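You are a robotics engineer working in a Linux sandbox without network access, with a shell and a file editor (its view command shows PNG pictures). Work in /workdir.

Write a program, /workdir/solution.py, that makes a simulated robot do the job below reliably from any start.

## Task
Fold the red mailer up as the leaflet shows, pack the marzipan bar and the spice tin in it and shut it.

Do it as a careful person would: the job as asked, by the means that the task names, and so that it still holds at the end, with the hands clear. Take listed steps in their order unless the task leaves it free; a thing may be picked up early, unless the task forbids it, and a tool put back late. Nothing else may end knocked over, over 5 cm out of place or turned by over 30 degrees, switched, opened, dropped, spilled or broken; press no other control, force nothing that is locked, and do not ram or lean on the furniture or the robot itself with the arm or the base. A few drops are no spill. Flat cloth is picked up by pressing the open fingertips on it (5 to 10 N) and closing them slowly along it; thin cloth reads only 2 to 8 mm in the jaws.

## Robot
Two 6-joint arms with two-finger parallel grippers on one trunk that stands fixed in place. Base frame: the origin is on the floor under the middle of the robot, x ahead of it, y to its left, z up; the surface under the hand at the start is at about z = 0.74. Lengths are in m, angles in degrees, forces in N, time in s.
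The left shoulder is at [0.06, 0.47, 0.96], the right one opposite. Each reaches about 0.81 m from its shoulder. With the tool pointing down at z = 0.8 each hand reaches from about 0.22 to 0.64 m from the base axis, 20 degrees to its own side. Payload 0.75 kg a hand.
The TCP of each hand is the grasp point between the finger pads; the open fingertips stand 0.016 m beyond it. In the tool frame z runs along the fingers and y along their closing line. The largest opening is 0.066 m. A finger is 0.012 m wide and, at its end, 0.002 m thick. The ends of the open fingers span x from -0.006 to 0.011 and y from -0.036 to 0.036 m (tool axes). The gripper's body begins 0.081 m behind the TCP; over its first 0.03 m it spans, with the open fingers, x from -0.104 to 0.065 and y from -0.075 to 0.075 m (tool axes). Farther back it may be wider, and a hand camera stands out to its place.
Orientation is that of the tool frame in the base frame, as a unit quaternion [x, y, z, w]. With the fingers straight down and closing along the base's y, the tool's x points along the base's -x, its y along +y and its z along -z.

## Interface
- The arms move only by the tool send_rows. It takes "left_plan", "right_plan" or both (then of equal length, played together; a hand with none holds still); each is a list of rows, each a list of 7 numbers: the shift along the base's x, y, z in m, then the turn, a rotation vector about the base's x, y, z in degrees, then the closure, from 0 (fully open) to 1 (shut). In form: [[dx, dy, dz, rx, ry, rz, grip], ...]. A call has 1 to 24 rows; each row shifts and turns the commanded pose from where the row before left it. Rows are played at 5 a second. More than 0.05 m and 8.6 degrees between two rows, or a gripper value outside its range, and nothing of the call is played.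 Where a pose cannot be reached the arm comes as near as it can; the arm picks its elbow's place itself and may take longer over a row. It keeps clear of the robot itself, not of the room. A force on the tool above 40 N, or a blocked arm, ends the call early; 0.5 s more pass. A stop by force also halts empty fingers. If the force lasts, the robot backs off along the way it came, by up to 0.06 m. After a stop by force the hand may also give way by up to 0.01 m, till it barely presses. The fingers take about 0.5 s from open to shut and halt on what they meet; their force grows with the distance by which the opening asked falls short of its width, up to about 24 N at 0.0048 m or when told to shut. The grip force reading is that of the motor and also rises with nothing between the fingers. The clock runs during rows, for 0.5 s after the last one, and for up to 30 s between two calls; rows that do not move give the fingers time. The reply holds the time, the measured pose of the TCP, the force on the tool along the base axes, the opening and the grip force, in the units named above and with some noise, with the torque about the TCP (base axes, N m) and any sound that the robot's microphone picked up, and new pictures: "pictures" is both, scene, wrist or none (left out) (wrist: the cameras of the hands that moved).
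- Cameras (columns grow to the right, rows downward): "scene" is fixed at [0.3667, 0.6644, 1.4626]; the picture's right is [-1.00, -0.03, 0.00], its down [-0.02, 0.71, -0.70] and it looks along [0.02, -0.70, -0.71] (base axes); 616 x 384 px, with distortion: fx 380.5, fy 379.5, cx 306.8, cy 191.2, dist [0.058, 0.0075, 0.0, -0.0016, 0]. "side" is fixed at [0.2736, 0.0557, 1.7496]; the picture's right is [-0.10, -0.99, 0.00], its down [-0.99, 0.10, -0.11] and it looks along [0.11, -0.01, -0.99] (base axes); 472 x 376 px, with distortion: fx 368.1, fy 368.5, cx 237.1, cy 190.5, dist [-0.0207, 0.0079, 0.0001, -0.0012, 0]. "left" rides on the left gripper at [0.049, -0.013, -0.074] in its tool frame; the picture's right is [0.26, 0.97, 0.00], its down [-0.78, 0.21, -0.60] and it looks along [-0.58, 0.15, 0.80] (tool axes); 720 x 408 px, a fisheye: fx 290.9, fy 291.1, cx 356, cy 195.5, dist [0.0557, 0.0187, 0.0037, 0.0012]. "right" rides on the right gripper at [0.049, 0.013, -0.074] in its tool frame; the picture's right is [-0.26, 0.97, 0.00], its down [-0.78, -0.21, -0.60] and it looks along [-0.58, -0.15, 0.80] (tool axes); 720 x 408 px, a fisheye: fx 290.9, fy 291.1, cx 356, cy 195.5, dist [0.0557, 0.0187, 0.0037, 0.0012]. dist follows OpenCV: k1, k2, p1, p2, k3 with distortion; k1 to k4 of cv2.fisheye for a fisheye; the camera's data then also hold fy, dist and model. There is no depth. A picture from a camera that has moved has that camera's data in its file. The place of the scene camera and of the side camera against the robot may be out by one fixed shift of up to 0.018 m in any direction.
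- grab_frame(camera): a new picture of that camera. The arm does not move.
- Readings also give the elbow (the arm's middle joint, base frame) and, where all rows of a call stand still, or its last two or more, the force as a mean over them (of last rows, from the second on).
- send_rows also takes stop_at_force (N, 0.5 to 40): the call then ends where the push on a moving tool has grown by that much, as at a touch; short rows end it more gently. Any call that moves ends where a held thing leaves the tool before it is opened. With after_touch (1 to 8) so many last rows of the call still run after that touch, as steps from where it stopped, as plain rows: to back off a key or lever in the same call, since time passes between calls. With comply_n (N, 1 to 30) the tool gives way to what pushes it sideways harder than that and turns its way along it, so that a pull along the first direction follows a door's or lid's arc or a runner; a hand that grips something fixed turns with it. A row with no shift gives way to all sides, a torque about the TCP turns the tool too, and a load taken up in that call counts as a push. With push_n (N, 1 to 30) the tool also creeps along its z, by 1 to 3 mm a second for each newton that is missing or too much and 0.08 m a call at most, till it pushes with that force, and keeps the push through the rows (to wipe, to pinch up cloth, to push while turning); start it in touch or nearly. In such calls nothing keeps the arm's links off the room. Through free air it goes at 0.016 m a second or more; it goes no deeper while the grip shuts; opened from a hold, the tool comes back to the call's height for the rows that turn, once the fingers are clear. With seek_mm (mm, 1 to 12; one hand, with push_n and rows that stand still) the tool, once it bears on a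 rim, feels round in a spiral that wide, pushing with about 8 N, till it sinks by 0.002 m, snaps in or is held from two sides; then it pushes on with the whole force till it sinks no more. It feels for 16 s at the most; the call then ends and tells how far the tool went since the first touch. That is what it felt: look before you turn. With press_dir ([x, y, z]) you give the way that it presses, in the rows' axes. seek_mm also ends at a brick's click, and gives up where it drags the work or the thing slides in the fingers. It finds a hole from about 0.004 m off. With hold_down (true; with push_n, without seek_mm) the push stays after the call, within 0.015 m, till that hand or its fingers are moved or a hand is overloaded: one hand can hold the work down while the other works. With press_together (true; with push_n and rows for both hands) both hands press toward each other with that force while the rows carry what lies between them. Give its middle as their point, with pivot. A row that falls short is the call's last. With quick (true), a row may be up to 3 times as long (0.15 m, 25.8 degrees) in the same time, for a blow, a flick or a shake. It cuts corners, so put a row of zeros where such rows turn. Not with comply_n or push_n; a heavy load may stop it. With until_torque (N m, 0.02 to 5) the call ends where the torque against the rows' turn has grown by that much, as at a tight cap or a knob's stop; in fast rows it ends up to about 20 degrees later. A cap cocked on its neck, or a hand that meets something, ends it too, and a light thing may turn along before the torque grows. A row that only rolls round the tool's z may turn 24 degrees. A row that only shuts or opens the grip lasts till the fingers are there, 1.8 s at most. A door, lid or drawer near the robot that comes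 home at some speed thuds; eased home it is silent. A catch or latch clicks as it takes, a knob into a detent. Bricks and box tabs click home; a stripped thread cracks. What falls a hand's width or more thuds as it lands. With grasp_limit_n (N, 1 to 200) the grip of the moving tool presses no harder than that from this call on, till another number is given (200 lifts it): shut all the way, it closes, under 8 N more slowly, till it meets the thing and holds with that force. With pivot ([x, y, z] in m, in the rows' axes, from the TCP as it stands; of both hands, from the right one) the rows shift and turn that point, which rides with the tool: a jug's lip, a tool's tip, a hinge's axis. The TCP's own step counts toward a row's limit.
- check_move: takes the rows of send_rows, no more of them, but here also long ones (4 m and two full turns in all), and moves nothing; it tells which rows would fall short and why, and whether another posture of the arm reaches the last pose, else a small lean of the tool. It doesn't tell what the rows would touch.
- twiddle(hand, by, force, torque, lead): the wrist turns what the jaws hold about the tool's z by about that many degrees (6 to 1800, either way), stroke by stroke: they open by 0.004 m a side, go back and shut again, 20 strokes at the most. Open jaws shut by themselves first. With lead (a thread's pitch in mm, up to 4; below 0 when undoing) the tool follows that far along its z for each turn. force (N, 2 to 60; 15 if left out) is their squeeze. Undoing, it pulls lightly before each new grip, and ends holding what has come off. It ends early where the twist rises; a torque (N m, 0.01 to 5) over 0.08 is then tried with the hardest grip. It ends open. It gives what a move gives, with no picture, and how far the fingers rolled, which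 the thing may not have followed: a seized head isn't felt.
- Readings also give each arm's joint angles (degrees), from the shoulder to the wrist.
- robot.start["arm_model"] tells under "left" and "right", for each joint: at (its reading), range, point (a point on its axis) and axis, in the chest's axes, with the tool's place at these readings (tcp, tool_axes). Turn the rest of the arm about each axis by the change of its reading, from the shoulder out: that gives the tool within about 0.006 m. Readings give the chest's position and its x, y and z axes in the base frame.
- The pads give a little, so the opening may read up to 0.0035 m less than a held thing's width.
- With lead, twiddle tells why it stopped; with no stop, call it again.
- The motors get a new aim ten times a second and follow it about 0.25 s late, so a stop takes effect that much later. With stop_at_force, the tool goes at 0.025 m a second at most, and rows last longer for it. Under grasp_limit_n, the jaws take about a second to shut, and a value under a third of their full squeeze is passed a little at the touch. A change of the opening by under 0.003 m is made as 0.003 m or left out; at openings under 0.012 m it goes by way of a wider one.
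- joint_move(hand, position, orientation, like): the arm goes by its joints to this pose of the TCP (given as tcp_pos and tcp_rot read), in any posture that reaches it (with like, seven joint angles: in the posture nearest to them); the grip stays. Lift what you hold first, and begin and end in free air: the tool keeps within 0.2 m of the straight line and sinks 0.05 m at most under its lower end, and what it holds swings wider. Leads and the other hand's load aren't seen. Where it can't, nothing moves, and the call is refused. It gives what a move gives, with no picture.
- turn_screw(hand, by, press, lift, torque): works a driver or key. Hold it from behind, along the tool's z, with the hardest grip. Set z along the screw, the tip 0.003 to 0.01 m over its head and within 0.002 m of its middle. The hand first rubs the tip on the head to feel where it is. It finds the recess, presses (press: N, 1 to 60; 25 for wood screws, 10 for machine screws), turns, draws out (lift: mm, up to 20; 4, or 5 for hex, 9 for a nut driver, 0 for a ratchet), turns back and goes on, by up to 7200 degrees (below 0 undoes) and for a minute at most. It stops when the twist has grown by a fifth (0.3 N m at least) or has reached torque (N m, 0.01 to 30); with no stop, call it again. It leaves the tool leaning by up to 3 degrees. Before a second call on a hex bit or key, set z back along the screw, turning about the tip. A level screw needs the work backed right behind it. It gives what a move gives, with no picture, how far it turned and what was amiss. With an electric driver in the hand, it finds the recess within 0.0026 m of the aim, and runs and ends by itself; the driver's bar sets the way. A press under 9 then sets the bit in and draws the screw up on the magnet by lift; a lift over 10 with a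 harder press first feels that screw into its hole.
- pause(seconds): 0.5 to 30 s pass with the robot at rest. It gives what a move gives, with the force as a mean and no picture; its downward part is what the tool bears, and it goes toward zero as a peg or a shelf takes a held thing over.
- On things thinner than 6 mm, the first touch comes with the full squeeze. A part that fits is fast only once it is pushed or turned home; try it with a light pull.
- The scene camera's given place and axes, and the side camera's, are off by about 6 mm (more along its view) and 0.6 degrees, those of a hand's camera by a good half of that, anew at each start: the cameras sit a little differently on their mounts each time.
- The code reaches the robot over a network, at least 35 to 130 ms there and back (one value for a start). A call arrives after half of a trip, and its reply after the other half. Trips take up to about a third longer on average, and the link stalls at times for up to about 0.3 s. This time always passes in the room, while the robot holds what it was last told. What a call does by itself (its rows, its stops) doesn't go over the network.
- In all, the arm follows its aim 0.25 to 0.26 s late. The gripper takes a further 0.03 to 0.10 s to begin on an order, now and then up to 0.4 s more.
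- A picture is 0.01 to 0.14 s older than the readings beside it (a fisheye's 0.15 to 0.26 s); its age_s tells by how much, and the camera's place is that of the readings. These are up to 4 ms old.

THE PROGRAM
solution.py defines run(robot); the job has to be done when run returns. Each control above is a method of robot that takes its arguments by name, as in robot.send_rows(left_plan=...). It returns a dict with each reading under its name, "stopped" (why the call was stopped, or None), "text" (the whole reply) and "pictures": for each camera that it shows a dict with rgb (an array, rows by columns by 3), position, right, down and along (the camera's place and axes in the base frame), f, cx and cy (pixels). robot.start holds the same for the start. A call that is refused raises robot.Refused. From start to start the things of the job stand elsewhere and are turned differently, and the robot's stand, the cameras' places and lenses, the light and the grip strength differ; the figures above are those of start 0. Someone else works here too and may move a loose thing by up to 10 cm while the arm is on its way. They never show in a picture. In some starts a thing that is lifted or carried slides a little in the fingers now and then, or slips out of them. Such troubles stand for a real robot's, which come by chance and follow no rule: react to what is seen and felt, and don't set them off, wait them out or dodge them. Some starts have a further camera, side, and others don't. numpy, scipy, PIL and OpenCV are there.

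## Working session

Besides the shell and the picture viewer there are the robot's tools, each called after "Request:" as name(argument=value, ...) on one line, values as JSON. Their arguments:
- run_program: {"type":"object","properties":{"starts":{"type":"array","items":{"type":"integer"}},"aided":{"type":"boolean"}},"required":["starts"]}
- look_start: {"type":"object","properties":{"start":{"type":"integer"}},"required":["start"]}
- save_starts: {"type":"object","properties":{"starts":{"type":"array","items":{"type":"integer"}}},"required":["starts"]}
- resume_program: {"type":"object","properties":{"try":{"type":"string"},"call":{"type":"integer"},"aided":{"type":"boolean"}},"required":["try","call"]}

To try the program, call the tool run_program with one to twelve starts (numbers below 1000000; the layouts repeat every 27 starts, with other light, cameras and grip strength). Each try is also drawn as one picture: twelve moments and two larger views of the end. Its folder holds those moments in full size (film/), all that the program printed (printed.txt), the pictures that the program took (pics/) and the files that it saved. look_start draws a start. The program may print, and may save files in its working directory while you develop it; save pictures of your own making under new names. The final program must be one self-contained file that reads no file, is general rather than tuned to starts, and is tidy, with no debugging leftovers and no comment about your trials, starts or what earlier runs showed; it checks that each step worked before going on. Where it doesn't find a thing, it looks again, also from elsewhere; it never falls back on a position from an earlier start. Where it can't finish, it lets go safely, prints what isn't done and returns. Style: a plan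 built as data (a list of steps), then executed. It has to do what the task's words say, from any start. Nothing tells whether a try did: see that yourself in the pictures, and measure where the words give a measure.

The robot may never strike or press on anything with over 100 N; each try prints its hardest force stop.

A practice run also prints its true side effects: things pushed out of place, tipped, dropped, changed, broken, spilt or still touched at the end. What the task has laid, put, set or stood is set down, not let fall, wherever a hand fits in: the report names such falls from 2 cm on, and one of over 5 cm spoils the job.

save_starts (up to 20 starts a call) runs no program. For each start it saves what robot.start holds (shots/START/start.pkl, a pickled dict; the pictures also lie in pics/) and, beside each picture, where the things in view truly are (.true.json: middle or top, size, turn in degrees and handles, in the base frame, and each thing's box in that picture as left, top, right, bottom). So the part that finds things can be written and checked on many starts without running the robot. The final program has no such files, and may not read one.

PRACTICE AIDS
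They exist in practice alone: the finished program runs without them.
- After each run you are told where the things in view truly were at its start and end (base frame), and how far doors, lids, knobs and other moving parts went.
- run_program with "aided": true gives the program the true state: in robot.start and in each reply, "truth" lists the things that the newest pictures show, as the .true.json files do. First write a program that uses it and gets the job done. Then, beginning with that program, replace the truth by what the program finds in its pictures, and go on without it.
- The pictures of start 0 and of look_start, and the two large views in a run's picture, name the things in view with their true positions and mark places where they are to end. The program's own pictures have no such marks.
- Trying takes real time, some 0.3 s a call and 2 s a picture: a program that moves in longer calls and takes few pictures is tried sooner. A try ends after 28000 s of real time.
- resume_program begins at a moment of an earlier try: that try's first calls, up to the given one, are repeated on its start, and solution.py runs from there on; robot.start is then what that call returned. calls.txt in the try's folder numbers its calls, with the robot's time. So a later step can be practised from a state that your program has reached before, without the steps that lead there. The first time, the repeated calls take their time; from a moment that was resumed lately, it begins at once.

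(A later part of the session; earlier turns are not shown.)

```bash
cd /workdir && ls . src dev tools && wc -l src/*.py dev/*.py
```

```text
.:
__pycache__
dev
log.txt
out
pics
runs
shots
solution.py
src
start0
tools

dev:
blank.py
cam.py
dbg.py
e1.py
e2.py
e3.py
e4.py
e5.py
e6.py
e7.py
kin.py
lib0.py
st.py
state.py
steps.py
tips.py
x1.py
x2.py
x3.py
x4.py
x5.py
x6.py

src:
a_geom.py
b_card.py
c_track.py
d_rig.py
e_work.py

tools:
check.py
common.py
d.sh
dry.py
env.py
h.py
lg.sh
load.py
mk.sh
s.py
st.py
state.py
tips.py
v.sh
   131 src/a_geom.py
    77 src/b_card.py
   225 src/c_track.py
   189 src/d_rig.py
    31 src/e_work.py
    43 dev/blank.py
    30 dev/cam.py
    72 dev/dbg.py
    12 dev/e1.py
    15 dev/e2.py
    15 dev/e3.py
    10 dev/e4.py
    17 dev/e5.py
    29 dev/e6.py
    21 dev/e7.py
    34 dev/kin.py
    54 dev/lib0.py
     1 dev/st.py
     3 dev/state.py
   170 dev/steps.py
    28 dev/tips.py
    31 dev/x1.py
    18 dev/x2.py
    50 dev/x3.py
     2 dev/x4.py
    23 dev/x5.py
    16 dev/x6.py
  1347 total
```

```bash
cd /workdir && cat src/a_geom.py src/b_card.py
```

```text
import cv2
import numpy as np
from scipy.ndimage import map_coordinates
from scipy.optimize import least_squares
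from scipy.spatial.transform import Rotation

# Lengths are in mm and angles in degrees; a pose is a 4 x 4 matrix.
HANDS = ('left', 'right')
TABLE = 740.0
X, Y, Z = np.eye(3)
RAD = np.pi / 180


def sin(a):
    return np.sin(np.radians(a))


def cos(a):
    return np.cos(np.radians(a))


def unit(v):
    v = np.asarray(v, float)
    return v / (np.linalg.norm(v, axis=-1, keepdims=True) + 1e-12)


def shift(v):
    pose = np.eye(4)
    pose[:3, 3] = v
    return pose


def spin(vector, about=(0, 0, 0)):
    """The turn by a rotation vector about a point."""
    pose = np.eye(4)
    pose[:3, :3] = cv2.Rodrigues(np.asarray(vector, float) * RAD)[0]
    pose[:3, 3] = about - pose[:3, :3] @ np.asarray(about, float)
    return pose


def rotation_vector(matrix):
    return Rotation.from_matrix(matrix[:3, :3]).as_rotvec(degrees=True)


def apply(pose, points):
    return np.asarray(points, float) @ pose[:3, :3].T + pose[:3, 3]


def inverse(pose):
    result = np.eye(4)
    result[:3, :3] = pose[:3, :3].T
    result[:3, 3] = -pose[:3, :3].T @ pose[:3, 3]
    return result


def blend(a, b, share):
    pose = spin(rotation_vector(b @ inverse(a)) * share) @ a
    pose[:3, 3] = a[:3, 3] + (b[:3, 3] - a[:3, 3]) * share
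    return pose


# ---------------------------------------------------------------- arms

SHOULDER = {'left': np.array([60.0, 470, 960]), 'right': np.array([60.0, -470, 960])}
UPPER_ARM, FOREARM, WRIST = 305.9, 300.0, 199.7


def forward(hand, q, longer=(0, 0)):
    """The tool's pose at joint angles q, the joints' axes and points on them."""
    waist = spin(Z * q[0])
    upper = waist @ spin(Y * (q[1] - 90))
    fore = upper @ spin(Y * q[2])
    rolled = fore @ spin(X * q[3])
    bent = rolled @ spin(Y * q[4])
    elbow = SHOULDER[hand] + upper[:3, 0] * (UPPER_ARM + longer[0])
    wrist = elbow + fore[:3, 0] * (FOREARM + longer[1])
    pose = bent @ spin(X * q[5]) @ spin(Y * 90)
    pose[:3, 3] = wrist + bent[:3, 0] * WRIST
    axes = np.array([Z, waist[:3, 1], waist[:3, 1], fore[:3, 0], rolled[:3, 1], bent[:3, 0]])
    return pose, axes, np.array([SHOULDER[hand], SHOULDER[hand], elbow, wrist, wrist, wrist])


def backward(hand, pose, longer=(0, 0)):
    """The joint angles that put the tool at this pose."""
    a, b = UPPER_ARM + longer[0], FOREARM + longer[1]
    w = pose[:3, 3] - WRIST * pose[:3, 2] - SHOULDER[hand]
    d = min(np.linalg.norm(w), a + b - 0.1)
    waist = np.arctan2(w[1], w[0]) / RAD
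    rise = (np.arctan2(w[2], np.hypot(w[0], w[1])) + np.arccos((a * a + d * d - b * b) / (2 * a * d))) / RAD
    elbow = 180 - np.arccos((a * a + b * b - d * d) / (2 * a * b)) / RAD
    local = inverse(spin(Z * waist) @ spin(Y * (elbow - rise))) @ pose
    bend = np.arccos(np.clip(local[0, 2], -1, 1)) / RAD
    roll = np.arctan2(local[1, 2], -local[2, 2]) / RAD
    local = inverse(spin(X * roll) @ spin(Y * bend)) @ local
    return np.array([waist, 90 - rise, elbow, roll, bend, np.arctan2(local[2, 1], local[1, 1]) / RAD])


def read_pose(reply, hand):
    pose = shift(np.array(reply[hand + '_tcp_pos']) * 1000)
    pose[:3, :3] = Rotation.from_quat(reply[hand + '_tcp_rot']).as_matrix()
    return pose


# ---------------------------------------------------------------- cameras

def camera_pose(picture):
    pose = shift(np.array(picture['position']) * 1000)
    pose[:3, :3] = Rotation.from_matrix(np.c_[picture['right'], picture['down'], picture['along']]).as_matrix()
    return pose


def to_pixels(picture, points):
    """Where points, given in a fisheye camera's own axes, lie in its picture."""
    k = picture['dist']
    r = np.hypot(points[..., 0], points[..., 1]) + 1e-9
    t = np.arctan2(r, points[..., 2])
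    s = t * (1 + t**2 * (k[0] + t**2 * (k[1] + t**2 * (k[2] + t**2 * k[3])))) / r
    return points[..., :2] * s[..., None] * [picture['f'], picture['fy']] + [picture['cx'], picture['cy']]


def to_rays(picture, pixels):
    k = picture['dist']
    p = (np.asarray(pixels, float) - [picture['cx'], picture['cy']]) / [picture['f'], picture['fy']]
    t = r = np.linalg.norm(p, axis=-1, keepdims=True) + 1e-9
    for _ in range(10):
        t = r / (1 + t**2 * (k[0] + t**2 * (k[1] + t**2 * (k[2] + t**2 * k[3]))))
    return np.concatenate([p / r * np.sin(t), np.cos(t)], -1)


def sample(image, pixels):
    return map_coordinates(image, [pixels[..., 1], pixels[..., 0]], order=1, mode='nearest')


# ---------------------------------------------------------------- the mailer's blank
# Its own axes: x from the floor's middle toward the lid, y to the left, z up from the table.

CARD = 2.8


def mirrored(half):
    return half + [(x, -y) for x, y in half[::-1]]


def describe_blank():
    """For each panel: its parent, its crease (a point, and the axis it folds up about) and its outline."""
    panels = {
        'floor': (None, None, None, mirrored([(-56.5, 98.3), (56.5, 98.3)])),
        'front': ('floor', (-56.5, 0), Y, mirrored([(-119.1, 94.5), (-56.5, 94.5)])),
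        'back': ('floor', (56.5, 0), -Y, mirrored([(56.5, 94.5), (119.7, 94.5)])),
        'lid': ('back', (119.7, 0), -Y, mirrored([(119.7, 87.5), (229, 87.5)])),
        'tuck': ('lid', (229, 0), -Y,
                 mirrored([(229, 80), (268, 80), (275.3, 78.3), (281.2, 73.5), (284.6, 67), (285.6, 60)])),
    }
    ear = [(61, 95), (117.7, 95), (115.8, 121.2), (102.4, 145.6), (64.5, 145.6), (61, 142)]
    wing = [(122.7, 87), (129.8, 103.9), (144.8, 121.5), (171, 139.2), (204.7, 139.2), (222.5, 87)]
    for side, s in zip(HANDS, (1, -1)):
        for name, parent, crease, outline in (
                ('front ear', 'front', 95, [(-x, y) for x, y in ear]),
                ('back ear', 'back', 95, ear),
                ('outer', 'floor', 98.3, [(-58.2, 98.3), (58.2, 98.3), (58.2, 161.3), (-58.2, 161.3)]),
                ('top', side + ' outer', 161.3, [(-54.2, 161.3), (54.2, 161.3), (54, 168), (-54, 168)]),
                ('inner', side + ' top', 168, [(-54, 168), (54, 168), (51.1, 228.1), (-51.1, 228.1)]),
                ('wing', 'lid', 87, wing)):
            panels[f'{side} {name}'] = (parent, (0, s * crease), s * X, [(x, s * y) for x, y in outline])
    return panels


class Panel:
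    def __init__(self, name, parent, crease, axis, outline):
        self.name, self.parent, self.axis = name, parent, axis
        self.crease = crease and np.array([*crease, CARD / 2])
        corners = np.array(outline, float)
        sides = np.roll(corners, -1, 0) - corners
        normals = unit(sides[:, ::-1] * [1, -1])
        normals *= np.sign(((corners - corners.mean(0)) * normals).sum(1))[:, None]
        self.corners = corners
        self.normals = np.vstack([np.c_[normals, 0 * normals[:, 0]], Z, -Z])
        self.limits = np.r_[(corners * normals).sum(1), CARD, 0]
        rim = []
        for corner, side, normal in zip(corners, sides, self.normals):
            count = int(np.linalg.norm(side) / 4)
            rim += [[*(corner + side * (i + 0.5) / count), 0, *normal] for i in range(count)]
        rim = np.array(rim)
        plain = {'front': (rim[:, 0] > -100) | (abs(rim[:, 1]) > 12)}.get(name, rim[:, 0] < np.inf)
        if name.endswith('inner'):
            plain = (abs(rim[:, 1]) < 228) | (abs(abs(rim[:, 0]) - 30) > 12)
        self.rim, self.outward = rim[plain, :3], rim[plain, 3:]

    def entry(self, origin, rays):
        """How far along each ray it enters the panel, or infinity; all in the flat blank's axes."""
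        rate = rays @ self.normals.T
        reach = (self.limits - self.normals @ origin) / np.where(abs(rate) < 1e-9, 1e-9, rate)
        enters = np.where(rate < -1e-9, reach, 0).max(1)
        leaves = np.where(rate < -1e-9, np.inf, reach).min(1)
        return np.where(enters < leaves, enters, np.inf)


PANELS = {name: Panel(name, *data) for name, data in describe_blank().items()}
CREASES = list(PANELS)[1:]


def fold_up(angles):
    """The pose of each panel, in the mailer's axes, at these crease angles."""
    poses = {'floor': np.eye(4)}
    for name in CREASES:
        panel = PANELS[name]
        poses[name] = poses[panel.parent] @ spin(panel.axis * angles.get(name, 0), panel.crease)
    return poses
```

```bash
cd /workdir && cat src/c_track.py src/d_rig.py src/e_work.py
```

```text
# ---------------------------------------------------------------- seeing

FINGER_END = np.array([[10.62, 8.85, 4], [9.27, 0.08, 16], [-1.12, 0, 16], [-5.3, 1.11, 4]])
TIP = np.array([4.0, 0, 16])


class View:
    """A hand camera's picture, with the arm's joint readings and a coarse sorting of its colours."""

    def __init__(self, hand, picture, q, opening):
        self.hand, self.picture, self.q, self.opening = hand, picture, q, opening
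        rgb = cv2.GaussianBlur(picture['rgb'].astype(np.float32), (0, 0), 0.8)
        r, g, b = rgb.transpose(2, 0, 1)
        total = r + g + b + 30
        self.rgb, self.warmth = rgb, r - (g + b) / 2
        self.red = ((r - np.maximum(g, b)) / total > 0.13).astype(np.float32)
        self.table = (((b - r) / total > 0.04) & (total > 110)).astype(np.float32)

    def inside(self, pixels):
        height, width = self.red.shape
        off_centre = np.linalg.norm(pixels - [self.picture['cx'], self.picture['cy']], axis=-1)
        return (off_centre < 340) & (pixels > 4).all(-1) & (pixels < [width - 5, height - 5]).all(-1)


def find_mount(view, mount):
    """How the camera sits shifted on its mount, from the outline of the open fingertips; and how well that fits."""
    points, ahead, finger = [], [], []
    for side in (-1, 1):
        corners = (FINGER_END + Y * view.opening / 2) * [1, side, 1]
        for a, b in zip(corners[:-1], corners[1:]):
            for share in np.linspace(0.12, 0.88, 9):
                points.append(a + share * (b - a))
                ahead.append(a + (share + 0.01) * (b - a))
                finger.append(side)
    points, ahead, finger = np.array(points), np.array(ahead), np.array(finger)

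    def pixels(move, where=points):
        return to_pixels(view.picture, apply(inverse(mount), where - move))

    start = pixels(0)
    normals = unit((pixels(0, ahead) - start)[:, ::-1] * [1, -1])
    for side in (-1, 1):
        own = finger == side
        normals[own] *= np.sign(((start[own] - start[own].mean(0)) * normals[own]).sum())
    light = np.log(view.rgb.max(2) + 10)
    steps = np.arange(-12, 12.1, 0.8)
    moves = np.stack(np.meshgrid(steps, steps, steps[::2]), -1).reshape(-1, 3) @ mount[:3, :3].T
    tried = start[::2] + np.einsum('jpi,tj->tpi', np.array([pixels(e) - start for e in np.eye(3)])[:, ::2], moves)
    contrast = sample(light, tried + 2.5 * normals[::2]) - sample(light, tried - 2.5 * normals[::2])
    move = moves[np.clip(contrast, -0.1, 0.35).mean(1).argmax()]
    for reach in (4, 2.5):
        along = np.linspace(-reach, reach, 17)
        start = pixels(move)
        rise = np.diff(np.exp(sample(light, start[:, None] + along[:, None] * normals[:, None])), axis=1)
        weight = np.clip(rise, 0, None)**3 + 1e-9
        seen = start + normals * (weight @ (along[1:] + along[:-1]) / 2 / weight.sum(1))[:, None]
        fit = least_squares(lambda m: ((pixels(m) - seen) * normals).sum(1), move, loss='cauchy', f_scale=0.5)
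        move = fit.x
    return move, (abs(fit.fun) < 0.7).mean()


def twists(axes, points):
    """Per degree, the twists of turns about these axes through these points."""
    return np.c_[axes, np.cross(points, axes)] * RAD


def slides(directions):
    return np.c_[0 * directions, directions]


class Estimate:
    """What is known of the arms' true geometry, the mailer's place and its creases, with the uncertainty of it."""

    # Per arm: joint offsets, the base's shift and tilt, link lengths, the camera's turn and shift, its lens, edge bias.
    ARM = np.r_[[1.4] * 6, [3.0] * 3, [0.7] * 3, [2.0] * 2, [0.35] * 3, [0.4] * 3, 0.7, 0.5]
    BOX = 2 * len(ARM)
    FOLD = BOX + 6

    def __init__(self, mounts):
        self.mounts = mounts
        self.mean = np.zeros(self.FOLD + len(CREASES))
        self.mean[self.BOX + 2] = TABLE
        self.cov = np.diag(np.r_[self.ARM, self.ARM, 15, 15, 0.05, 0.02, 0.02, 5, [0.1] * len(CREASES)]**2)

    def arm(self, hand):
        start = HANDS.index(hand) * len(self.ARM)
        return slice(start, start + len(self.ARM))

    def stand(self, hand):
        own = self.mean[self.arm(hand)]
        return shift(own[6:9]) @ spin(own[9:12], SHOULDER[hand])

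    def tool(self, hand, q):
        """Where the tool truly is at these joint readings."""
        own = self.mean[self.arm(hand)]
        return self.stand(hand) @ forward(hand, q + own[:6], own[12:14])[0]

    def joints(self, hand, pose):
        """The joint readings at which the tool truly is at this pose."""
        own = self.mean[self.arm(hand)]
        return backward(hand, inverse(self.stand(hand)) @ pose, own[12:14]) - own[:6]

    def camera(self, view):
        own = self.mean[self.arm(view.hand)]
        return self.tool(view.hand, view.q) @ shift(own[17:20]) @ spin(own[14:17], TIP) @ self.mounts[view.hand]

    @property
    def box(self):
        place = self.mean[self.BOX:self.FOLD]
        return shift(place[:3]) @ spin([*place[3:5], 0]) @ spin(Z * place[5])

    @property
    def angles(self):
        return dict(zip(CREASES, self.mean[self.FOLD:]))

    def forget(self, index, spread, value=None):
        self.cov[index, :] = self.cov[:, index] = 0
        self.cov[index, index] = spread**2
        if value is not None:
            self.mean[index] = value

    def expect(self, crease, angle, spread):
        self.forget(self.FOLD + CREASES.index(crease), spread, angle)

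    def loosen(self, distance, turn):
        """The mailer may have slid by about this much."""
        for index, spread in ((0, distance), (1, distance), (5, turn)):
            self.cov[self.BOX + index, self.BOX + index] += spread**2

    def camera_twists(self, view):
        own, stand = self.mean[self.arm(view.hand)], self.stand(view.hand)
        pose, axes, points = forward(view.hand, view.q + own[:6], own[12:14])
        pose, axes, points = stand @ pose, axes @ stand[:3, :3].T, apply(stand, points)
        return np.vstack([twists(axes, points), slides(np.eye(3)), twists(np.eye(3), points[0]),
                          slides(unit(np.diff(points[1:4], axis=0))),
                          twists(pose[:3, :3].T, apply(pose, TIP)), slides(pose[:3, :3].T)])

    def outline(self, view, eye):
        """The points of the mailer's edges that stand against the background, with their normals in the picture."""
        poses = {name: self.box @ pose for name, pose in fold_up(self.angles).items()}
        points, along, outward, owner = [], [], [], []
        for name, panel in PANELS.items():
            for height, face in ((0, -Z), (CARD, Z)):
                points.append(apply(poses[name], panel.rim + Z * height))
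                along.append(np.cross(panel.outward, Z) @ poses[name][:3, :3].T)
                outward.append((panel.outward + face) @ poses[name][:3, :3].T)
                owner += [name] * len(panel.rim)
        points, along, outward, owner = np.vstack(points), np.vstack(along), np.vstack(outward), np.array(owner)
        pixels = self.pixels(view, eye, points)
        normals = unit((self.pixels(view, eye, points + along) - pixels)[:, ::-1] * [1, -1])
        normals *= np.sign(((self.pixels(view, eye, points + outward) - pixels) * normals).sum(1))[:, None]
        keep = np.flatnonzero(view.inside(pixels))
        centre, scale = self.lens(view)
        for beyond in (0.3, 3, 6):
            rays = to_rays(view.picture, (pixels + beyond * normals - centre)[keep] / scale + centre) @ eye[:3, :3].T
            free = np.ones(len(keep), bool)
            for name, panel in PANELS.items():
                back = inverse(poses[name])
                free &= np.isinf(panel.entry(apply(back, eye[:3, 3]), rays @ back[:3, :3].T))
            keep = keep[free]
        return points[keep], pixels[keep], normals[keep], owner[keep], poses

    def lens(self, view):
        return np.array([view.picture['cx'], view.picture['cy']]), 1 + self.mean[self.arm(view.hand)][20] / 100

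    def pixels(self, view, eye, points):
        centre, scale = self.lens(view)
        return (to_pixels(view.picture, apply(inverse(eye), points)) - centre) * scale + centre

    def compare(self, view, eye, reach):
        """How far the seen outline lies from the expected one, and how that changes with the estimate and the eye."""
        points, pixels, normals, owner, poses = self.outline(view, eye)
        steps = np.arange(-reach - 4, reach + 4.1)
        line = pixels[:, None] + steps[:, None] * normals[:, None]
        red, table = sample(view.red, line) > 0.5, (sample(view.table, line) > 0.5) & view.inside(line)
        border = red[:, 1:-7] & red[:, 3:-5] & ~red[:, 4:-4] & table[:, 7:-1] & table[:, 8:]
        best = np.where(border, abs(steps[4:-4] - 0.5), np.inf).argmin(1)
        found = border.any(1)
        near = steps[4:-4][best, None] - 0.5 + np.linspace(-3, 3, 13)
        drop = -np.diff(sample(view.warmth, pixels[:, None] + near[..., None] * normals[:, None]), axis=1)
        weight = np.clip(drop, 0, None)**2 + 1e-6
        gap = (weight * (near[:, 1:] + near[:, :-1]) / 2).sum(1) / weight.sum(1)
        points, pixels, normals, owner, gap = (a[found] for a in (points, pixels, normals, owner, gap))
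        slope = np.stack([((self.pixels(view, eye, points + e * 0.1) - pixels) * normals).sum(1) * 10
                          for e in np.eye(3)], 1)
        wrench = np.c_[np.cross(points, slope), slope]
        rates = np.zeros((len(points), len(self.mean)))
        rates[:, self.arm(view.hand)] = np.c_[-wrench @ self.camera_twists(view).T,
                                              ((pixels - self.lens(view)[0]) * normals).sum(1) / 100, gap * 0 + 1]
        rates[:, self.BOX:self.FOLD] = wrench @ np.vstack([slides(np.eye(3)), twists(np.eye(3), self.box[:3, 3])]).T
        for name in set(owner):
            crease = name
            while crease != 'floor':
                panel, pose = PANELS[crease], poses[crease]
                twist = twists(pose[None, :3, :3] @ panel.axis, apply(pose, panel.crease))[0]
                rates[owner == name, self.FOLD + CREASES.index(crease)] = wrench[owner == name] @ twist
                crease = panel.parent
        wobble = -wrench @ np.vstack([slides(np.eye(3)), twists(np.eye(3), eye[:3, 3])]).T
        return gap - self.mean[self.arm(view.hand)][21], rates, wobble, pixels, normals, owner

    def update(self, views, reaches=(30, 20, 12, 8, 5, 4, 3), wobble=(0.3, 0.12)):
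        """Fits the estimate to these pictures; returns the outline points that each bears out."""
        size = len(self.mean)
        prior = np.r_[self.mean, np.zeros(6 * len(views))]
        state = prior.copy()
        certainty = np.diag(np.r_[np.zeros(size), np.tile(np.repeat(wobble, 3), len(views))**-2.0])
        certainty[:size, :size] = np.linalg.inv(self.cov)
        for reach in reaches:
            normal, pull, borne = certainty.copy(), certainty @ (prior - state), []
            for i, view in enumerate(views):
                own, eye = np.r_[size + 6 * i:size + 6 * i + 6], self.camera(view)
                eye = shift(state[own[:3]]) @ spin(state[own[3:]], eye[:3, 3]) @ eye
                gap, rates, wobbles, pixels, normals, owner = self.compare(view, eye, reach)
                rates, columns = np.c_[rates, wobbles], np.r_[:size, own]
                weight = 1 / (1 + (gap / (reach / 3))**2)**2 / (1.5 + reach / 3)**2
                normal[np.ix_(columns, columns)] += rates.T @ (rates * weight[:, None])
                pull[columns] += rates.T @ (gap * weight)
                borne.append((pixels, normals, gap, owner))
            state += np.linalg.solve(normal, pull)
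            self.mean = state[:size].copy()
        self.cov = np.linalg.inv(normal)[:size, :size]
        self.wobbles = state[size:].reshape(-1, 6)
        return borne


# ---------------------------------------------------------------- moving

FULL_OPENING = 66.0
STIFFNESS = np.array([1.3, 4.3, 3.8, 1.1, 1.0, 0.15])  # N m a degree
MIRROR = np.diag([1.0, -1, 1, 1])


class Trouble(Exception):
    """A step cannot go on as planned."""


class Aim:
    """A true pose of the tool, with the opening of its fingers and the force that it is to press with."""

    def __init__(self, pose, opening, force=(0, 0, 0)):
        self.pose, self.opening, self.force = pose, opening, np.array(force, float)


def other(hand):
    return HANDS[1 - HANDS.index(hand)]


def heading(azimuth, dip):
    return np.array([cos(dip) * cos(azimuth), cos(dip) * sin(azimuth), -sin(dip)])


def tool_at(point, along, camera_side=-X, part=TIP):
    """The tool's pose with this part of it at a point, its fingers along one direction and its camera toward another."""
    along = unit(along)
    across = unit(np.cross(along, camera_side))
    pose = np.eye(4)
    pose[:3, :3] = np.c_[np.cross(across, along), across, along]
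    pose[:3, 3] = point - pose[:3, :3] @ part
    return pose


def friction_band(hand, q):
    """For waist, shoulder and elbow: by how much each sags under the arm's weight, and trails a moving command."""
    pose, axes, points = forward(hand, q)
    reach = np.linalg.norm((np.vstack([points[2:4], apply(pose, -110 * Z)]) - points[0])[:, :2], axis=1) / 100
    shoulder, elbow = reach @ [0.86, 0.36, 0.88], reach @ [-1.24, 0.36, 0.88]
    return np.array([0, 0.01 * shoulder, 0.21 * elbow]), np.array([0.13, 0.22 + 0.08 * shoulder, 0.44])


def tip_rates(hand, q):
    """How the fingertips move for a degree of each joint."""
    pose, axes, points = forward(hand, q)
    return np.cross(axes, apply(pose, TIP) - points).T * RAD


class Rig:
    """Moves the arms along true poses, making up for the joints' friction and give."""

    def __init__(self, robot):
        self.robot, self.estimate, self.holder = robot, None, None
        self.bias = {hand: np.zeros(3) for hand in HANDS}
        self.sent, self.trend, self.goal, self.force, self.load = {}, {}, {}, {}, {}
        self.take(robot.start)
        self.opening = dict(self.width)
        self.start_anew(HANDS)

    def take(self, reply):
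        self.reply = reply
        self.q = {hand: backward(hand, read_pose(reply, hand)) for hand in HANDS}
        self.width = {hand: reply[hand + '_gripper_width'] * 1000 for hand in HANDS}

    def start_anew(self, hands):
        """Takes the present place of these hands as the commanded one."""
        for hand in hands:
            self.sent[hand], self.goal[hand] = read_pose(self.reply, hand), self.q[hand]
            self.trend[hand], self.force[hand], self.load[hand] = np.zeros((3, 3))

    def tool(self, hand):
        return self.estimate.tool(hand, self.q[hand])

    def aimed(self, hand):
        return Aim(self.estimate.tool(hand, self.goal[hand]), self.opening[hand], self.force[hand])

    def miss(self, hand):
        """How far the fingertips are from their aim."""
        return apply(self.tool(hand), TIP) - apply(self.aimed(hand).pose, TIP)

    def joint_miss(self, hand):
        return np.linalg.solve(tip_rates(hand, self.goal[hand])[:, :3], self.miss(hand))

    def rows(self, hand, stations):
        """Rows that lead the joints through these stations, each with readings, opening and force."""
        rows, place = [], self.goal[hand][:3] + self.joint_miss(hand) * (not self.force[hand].any())
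        for q, opening, force in stations:
            moving = abs(q[:3] - place) > 0.04
            self.trend[hand][moving] = np.sign(q[:3] - place)[moving]
            place[moving] = q[:3][moving]
            sag, trail = friction_band(hand, q)
            command = q + (force + self.load[hand]) @ tip_rates(hand, q) / RAD / 1000 / STIFFNESS
            command[:3] += self.trend[hand] * trail - sag + self.bias[hand]
            pose = forward(hand, command)[0]
            rows.append([*(pose[:3, 3] - self.sent[hand][:3, 3]) / 1000,
                         *rotation_vector(pose @ inverse(self.sent[hand])), 1 - opening / FULL_OPENING])
            self.sent[hand], self.goal[hand], self.opening[hand], self.force[hand] = pose, q, opening, force
        return np.array(rows)

    def send(self, stations, **options):
        """Plays the stations; a holder stays where it presses and bears the other hand's sideways push."""
        holder = self.holder
        if holder and holder not in stations:
            stations[holder] = [(self.goal[holder], self.opening[holder],
                                 self.force[holder] * Z - (force + self.load[other(holder)]) * [1, 1, 0])
                                for _, _, force in stations[other(holder)]]
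        count = max(map(len, stations.values()))
        rows = {hand: self.rows(hand, own + own[-1:] * (count - len(own))) for hand, own in stations.items()}
        parts = np.ceil(np.max([np.linalg.norm(own[:, span], axis=1) / most + 1e-9 for own in rows.values()
                                for span, most in ((slice(3), 0.048), (slice(3, 6), 8.3))], 0)).astype(int)
        for own in rows.values():
            own[:, :6] /= parts[:, None]
            own[:, 6] = np.clip(own[:, 6], 0, 1)
        rows = {hand: np.repeat(own, parts, 0).tolist() for hand, own in rows.items()}
        for first in range(0, parts.sum(), 24):
            plans = {hand + '_plan': own[first:first + 24] for hand, own in rows.items()}
            self.take(self.robot.send_rows(**plans, **options))
            if self.reply['stopped']:
                self.start_anew(HANDS)
                self.holder = None
                raise Trouble(f"a move was stopped ({self.reply['stopped']})")

    def stations(self, paths, pace):
        """The stations that lead each hand's fingertips straight from aim to aim, by so many mm a row."""
        count = max(map(len, paths.values()))
        paths = {hand: [self.aimed(hand), *own, *own[-1:] * (count - len(own))] for hand, own in paths.items()}
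        stations = {hand: [] for hand in paths}
        for leg in range(count):
            ends = {hand: [aim.pose @ shift(TIP) for aim in own[leg:leg + 2]] for hand, own in paths.items()}
            steps = max(max(np.linalg.norm((b - a)[:3, 3]) / pace, np.linalg.norm(rotation_vector(b @ inverse(a)))
                            / min(pace, 6)) for a, b in ends.values())
            for share in np.linspace(0, 1, int(steps) + 2)[1:]:
                for hand, own in paths.items():
                    a, b = own[leg:leg + 2]
                    stations[hand].append((self.estimate.joints(hand, blend(*ends[hand], share) @ shift(-TIP)),
                                           a.opening + (b.opening - a.opening) * share,
                                           a.force + (b.force - a.force) * share))
        return stations

    def follow(self, paths, pace=6.0, **options):
        """Moves softly: a hand gives way to what it meets."""
        for hand in paths:
            self.force[hand], self.load[hand] = self.force[hand] + self.load[hand], np.zeros(3)
        self.send(self.stations(paths, pace), **options)

    def drive(self, paths, limit, pace=5.0, rows=3):
        """Moves firmly: every few rows each hand takes up, with up to so many N, the load that holds it back."""
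        stations = self.stations(paths, pace)
        for first in range(0, max(map(len, stations.values())), rows):
            self.send({hand: own[first:first + rows] for hand, own in stations.items()})
            for hand in paths:
                rates, pressing = tip_rates(hand, self.goal[hand]), unit(self.force[hand])
                across = np.eye(3) - np.outer(pressing, pressing)
                give = rates / STIFFNESS @ rates.T / RAD / 1000
                load = self.load[hand] - 0.8 * across @ np.linalg.solve(give, across @ self.miss(hand))
                self.load[hand] = load * min(1, limit / (np.linalg.norm(load) + 1e-9))

    def swing(self, aims):
        """Takes each hand to its aim by its joints, through free air."""
        goals = {hand: self.estimate.joints(hand, aim.pose) for hand, aim in aims.items()}
        steps = max((abs(goals[hand] - self.q[hand]) / [3.5, 3.5, 4.5, 9, 7, 10]).max() for hand in aims)
        shares = np.linspace(0, 1, int(steps) + 3)[1:]
        shares = (shares + (1 - cos(shares * 180)) / 2) / 2
        self.load.update({hand: np.zeros(3) for hand in aims})
        self.send({hand: [(self.q[hand] + (goals[hand] - self.q[hand]) * share, aim.opening, np.zeros(3))
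                          for share in shares] for hand, aim in aims.items()})
        self.learn(aims, 0.3)

    def learn(self, hands, gain):
        """Corrects the later commands by what these free hands have missed their aims by."""
        for hand in hands:
            self.bias[hand] = np.clip(self.bias[hand] - gain * self.joint_miss(hand), -0.8, 0.8)

    def settle(self, hands, within=1.0):
        """Corrects free hands till their fingertips are where they were aimed."""
        for _ in range(3):
            off = [hand for hand in hands if np.linalg.norm(self.miss(hand)) > within]
            if not off:
                return
            self.learn(off, 0.7)
            self.send({hand: [(self.goal[hand], self.opening[hand], np.zeros(3))] * 2 for hand in off})

    def look(self, hand):
        picture = self.robot.grab_frame(camera=hand)['pictures'][hand]
        return View(hand, picture, self.q[hand], self.width[hand])


# ---------------------------------------------------------------- working on the mailer
# Poses and forces are written for the left hand, in the mailer's axes; the right hand takes their mirror image.

LOWER = np.array([4.0, FULL_OPENING / 2, 16])


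def stance(point, azimuth, dip, roll=-90, below=0):
    """The tool's pose by its fingers' heading; at roll 0 its camera is underneath, at -90 to its right.

    The point lies so far from the fingertips' middle toward the lower finger."""
    along = heading(azimuth, dip)
    camera_side = apply(spin(along * roll), heading(azimuth, dip + 90))
    return tool_at(point, along, camera_side, TIP - Y * below * np.sign(roll))


def aim_in(frame, hand, pose, opening=0, force=(0, 0, 0)):
    if hand == 'right':
        pose, force = MIRROR @ pose @ MIRROR, MIRROR[:3, :3] @ force
    return Aim(frame @ pose, opening, frame[:3, :3] @ force)


def moved(aim, by, force=(0, 0, 0)):
    return Aim(shift(by) @ aim.pose, aim.opening, force)


def resting(x, y, azimuth, dip, roll=-45, height=CARD):
    """The pose of the shut fingers standing on a level face."""
    pose = stance([x, y, height], azimuth, dip, roll)
    return shift(Z * (height - apply(pose, FINGER_END[1:3])[:, 2].min())) @ pose
```

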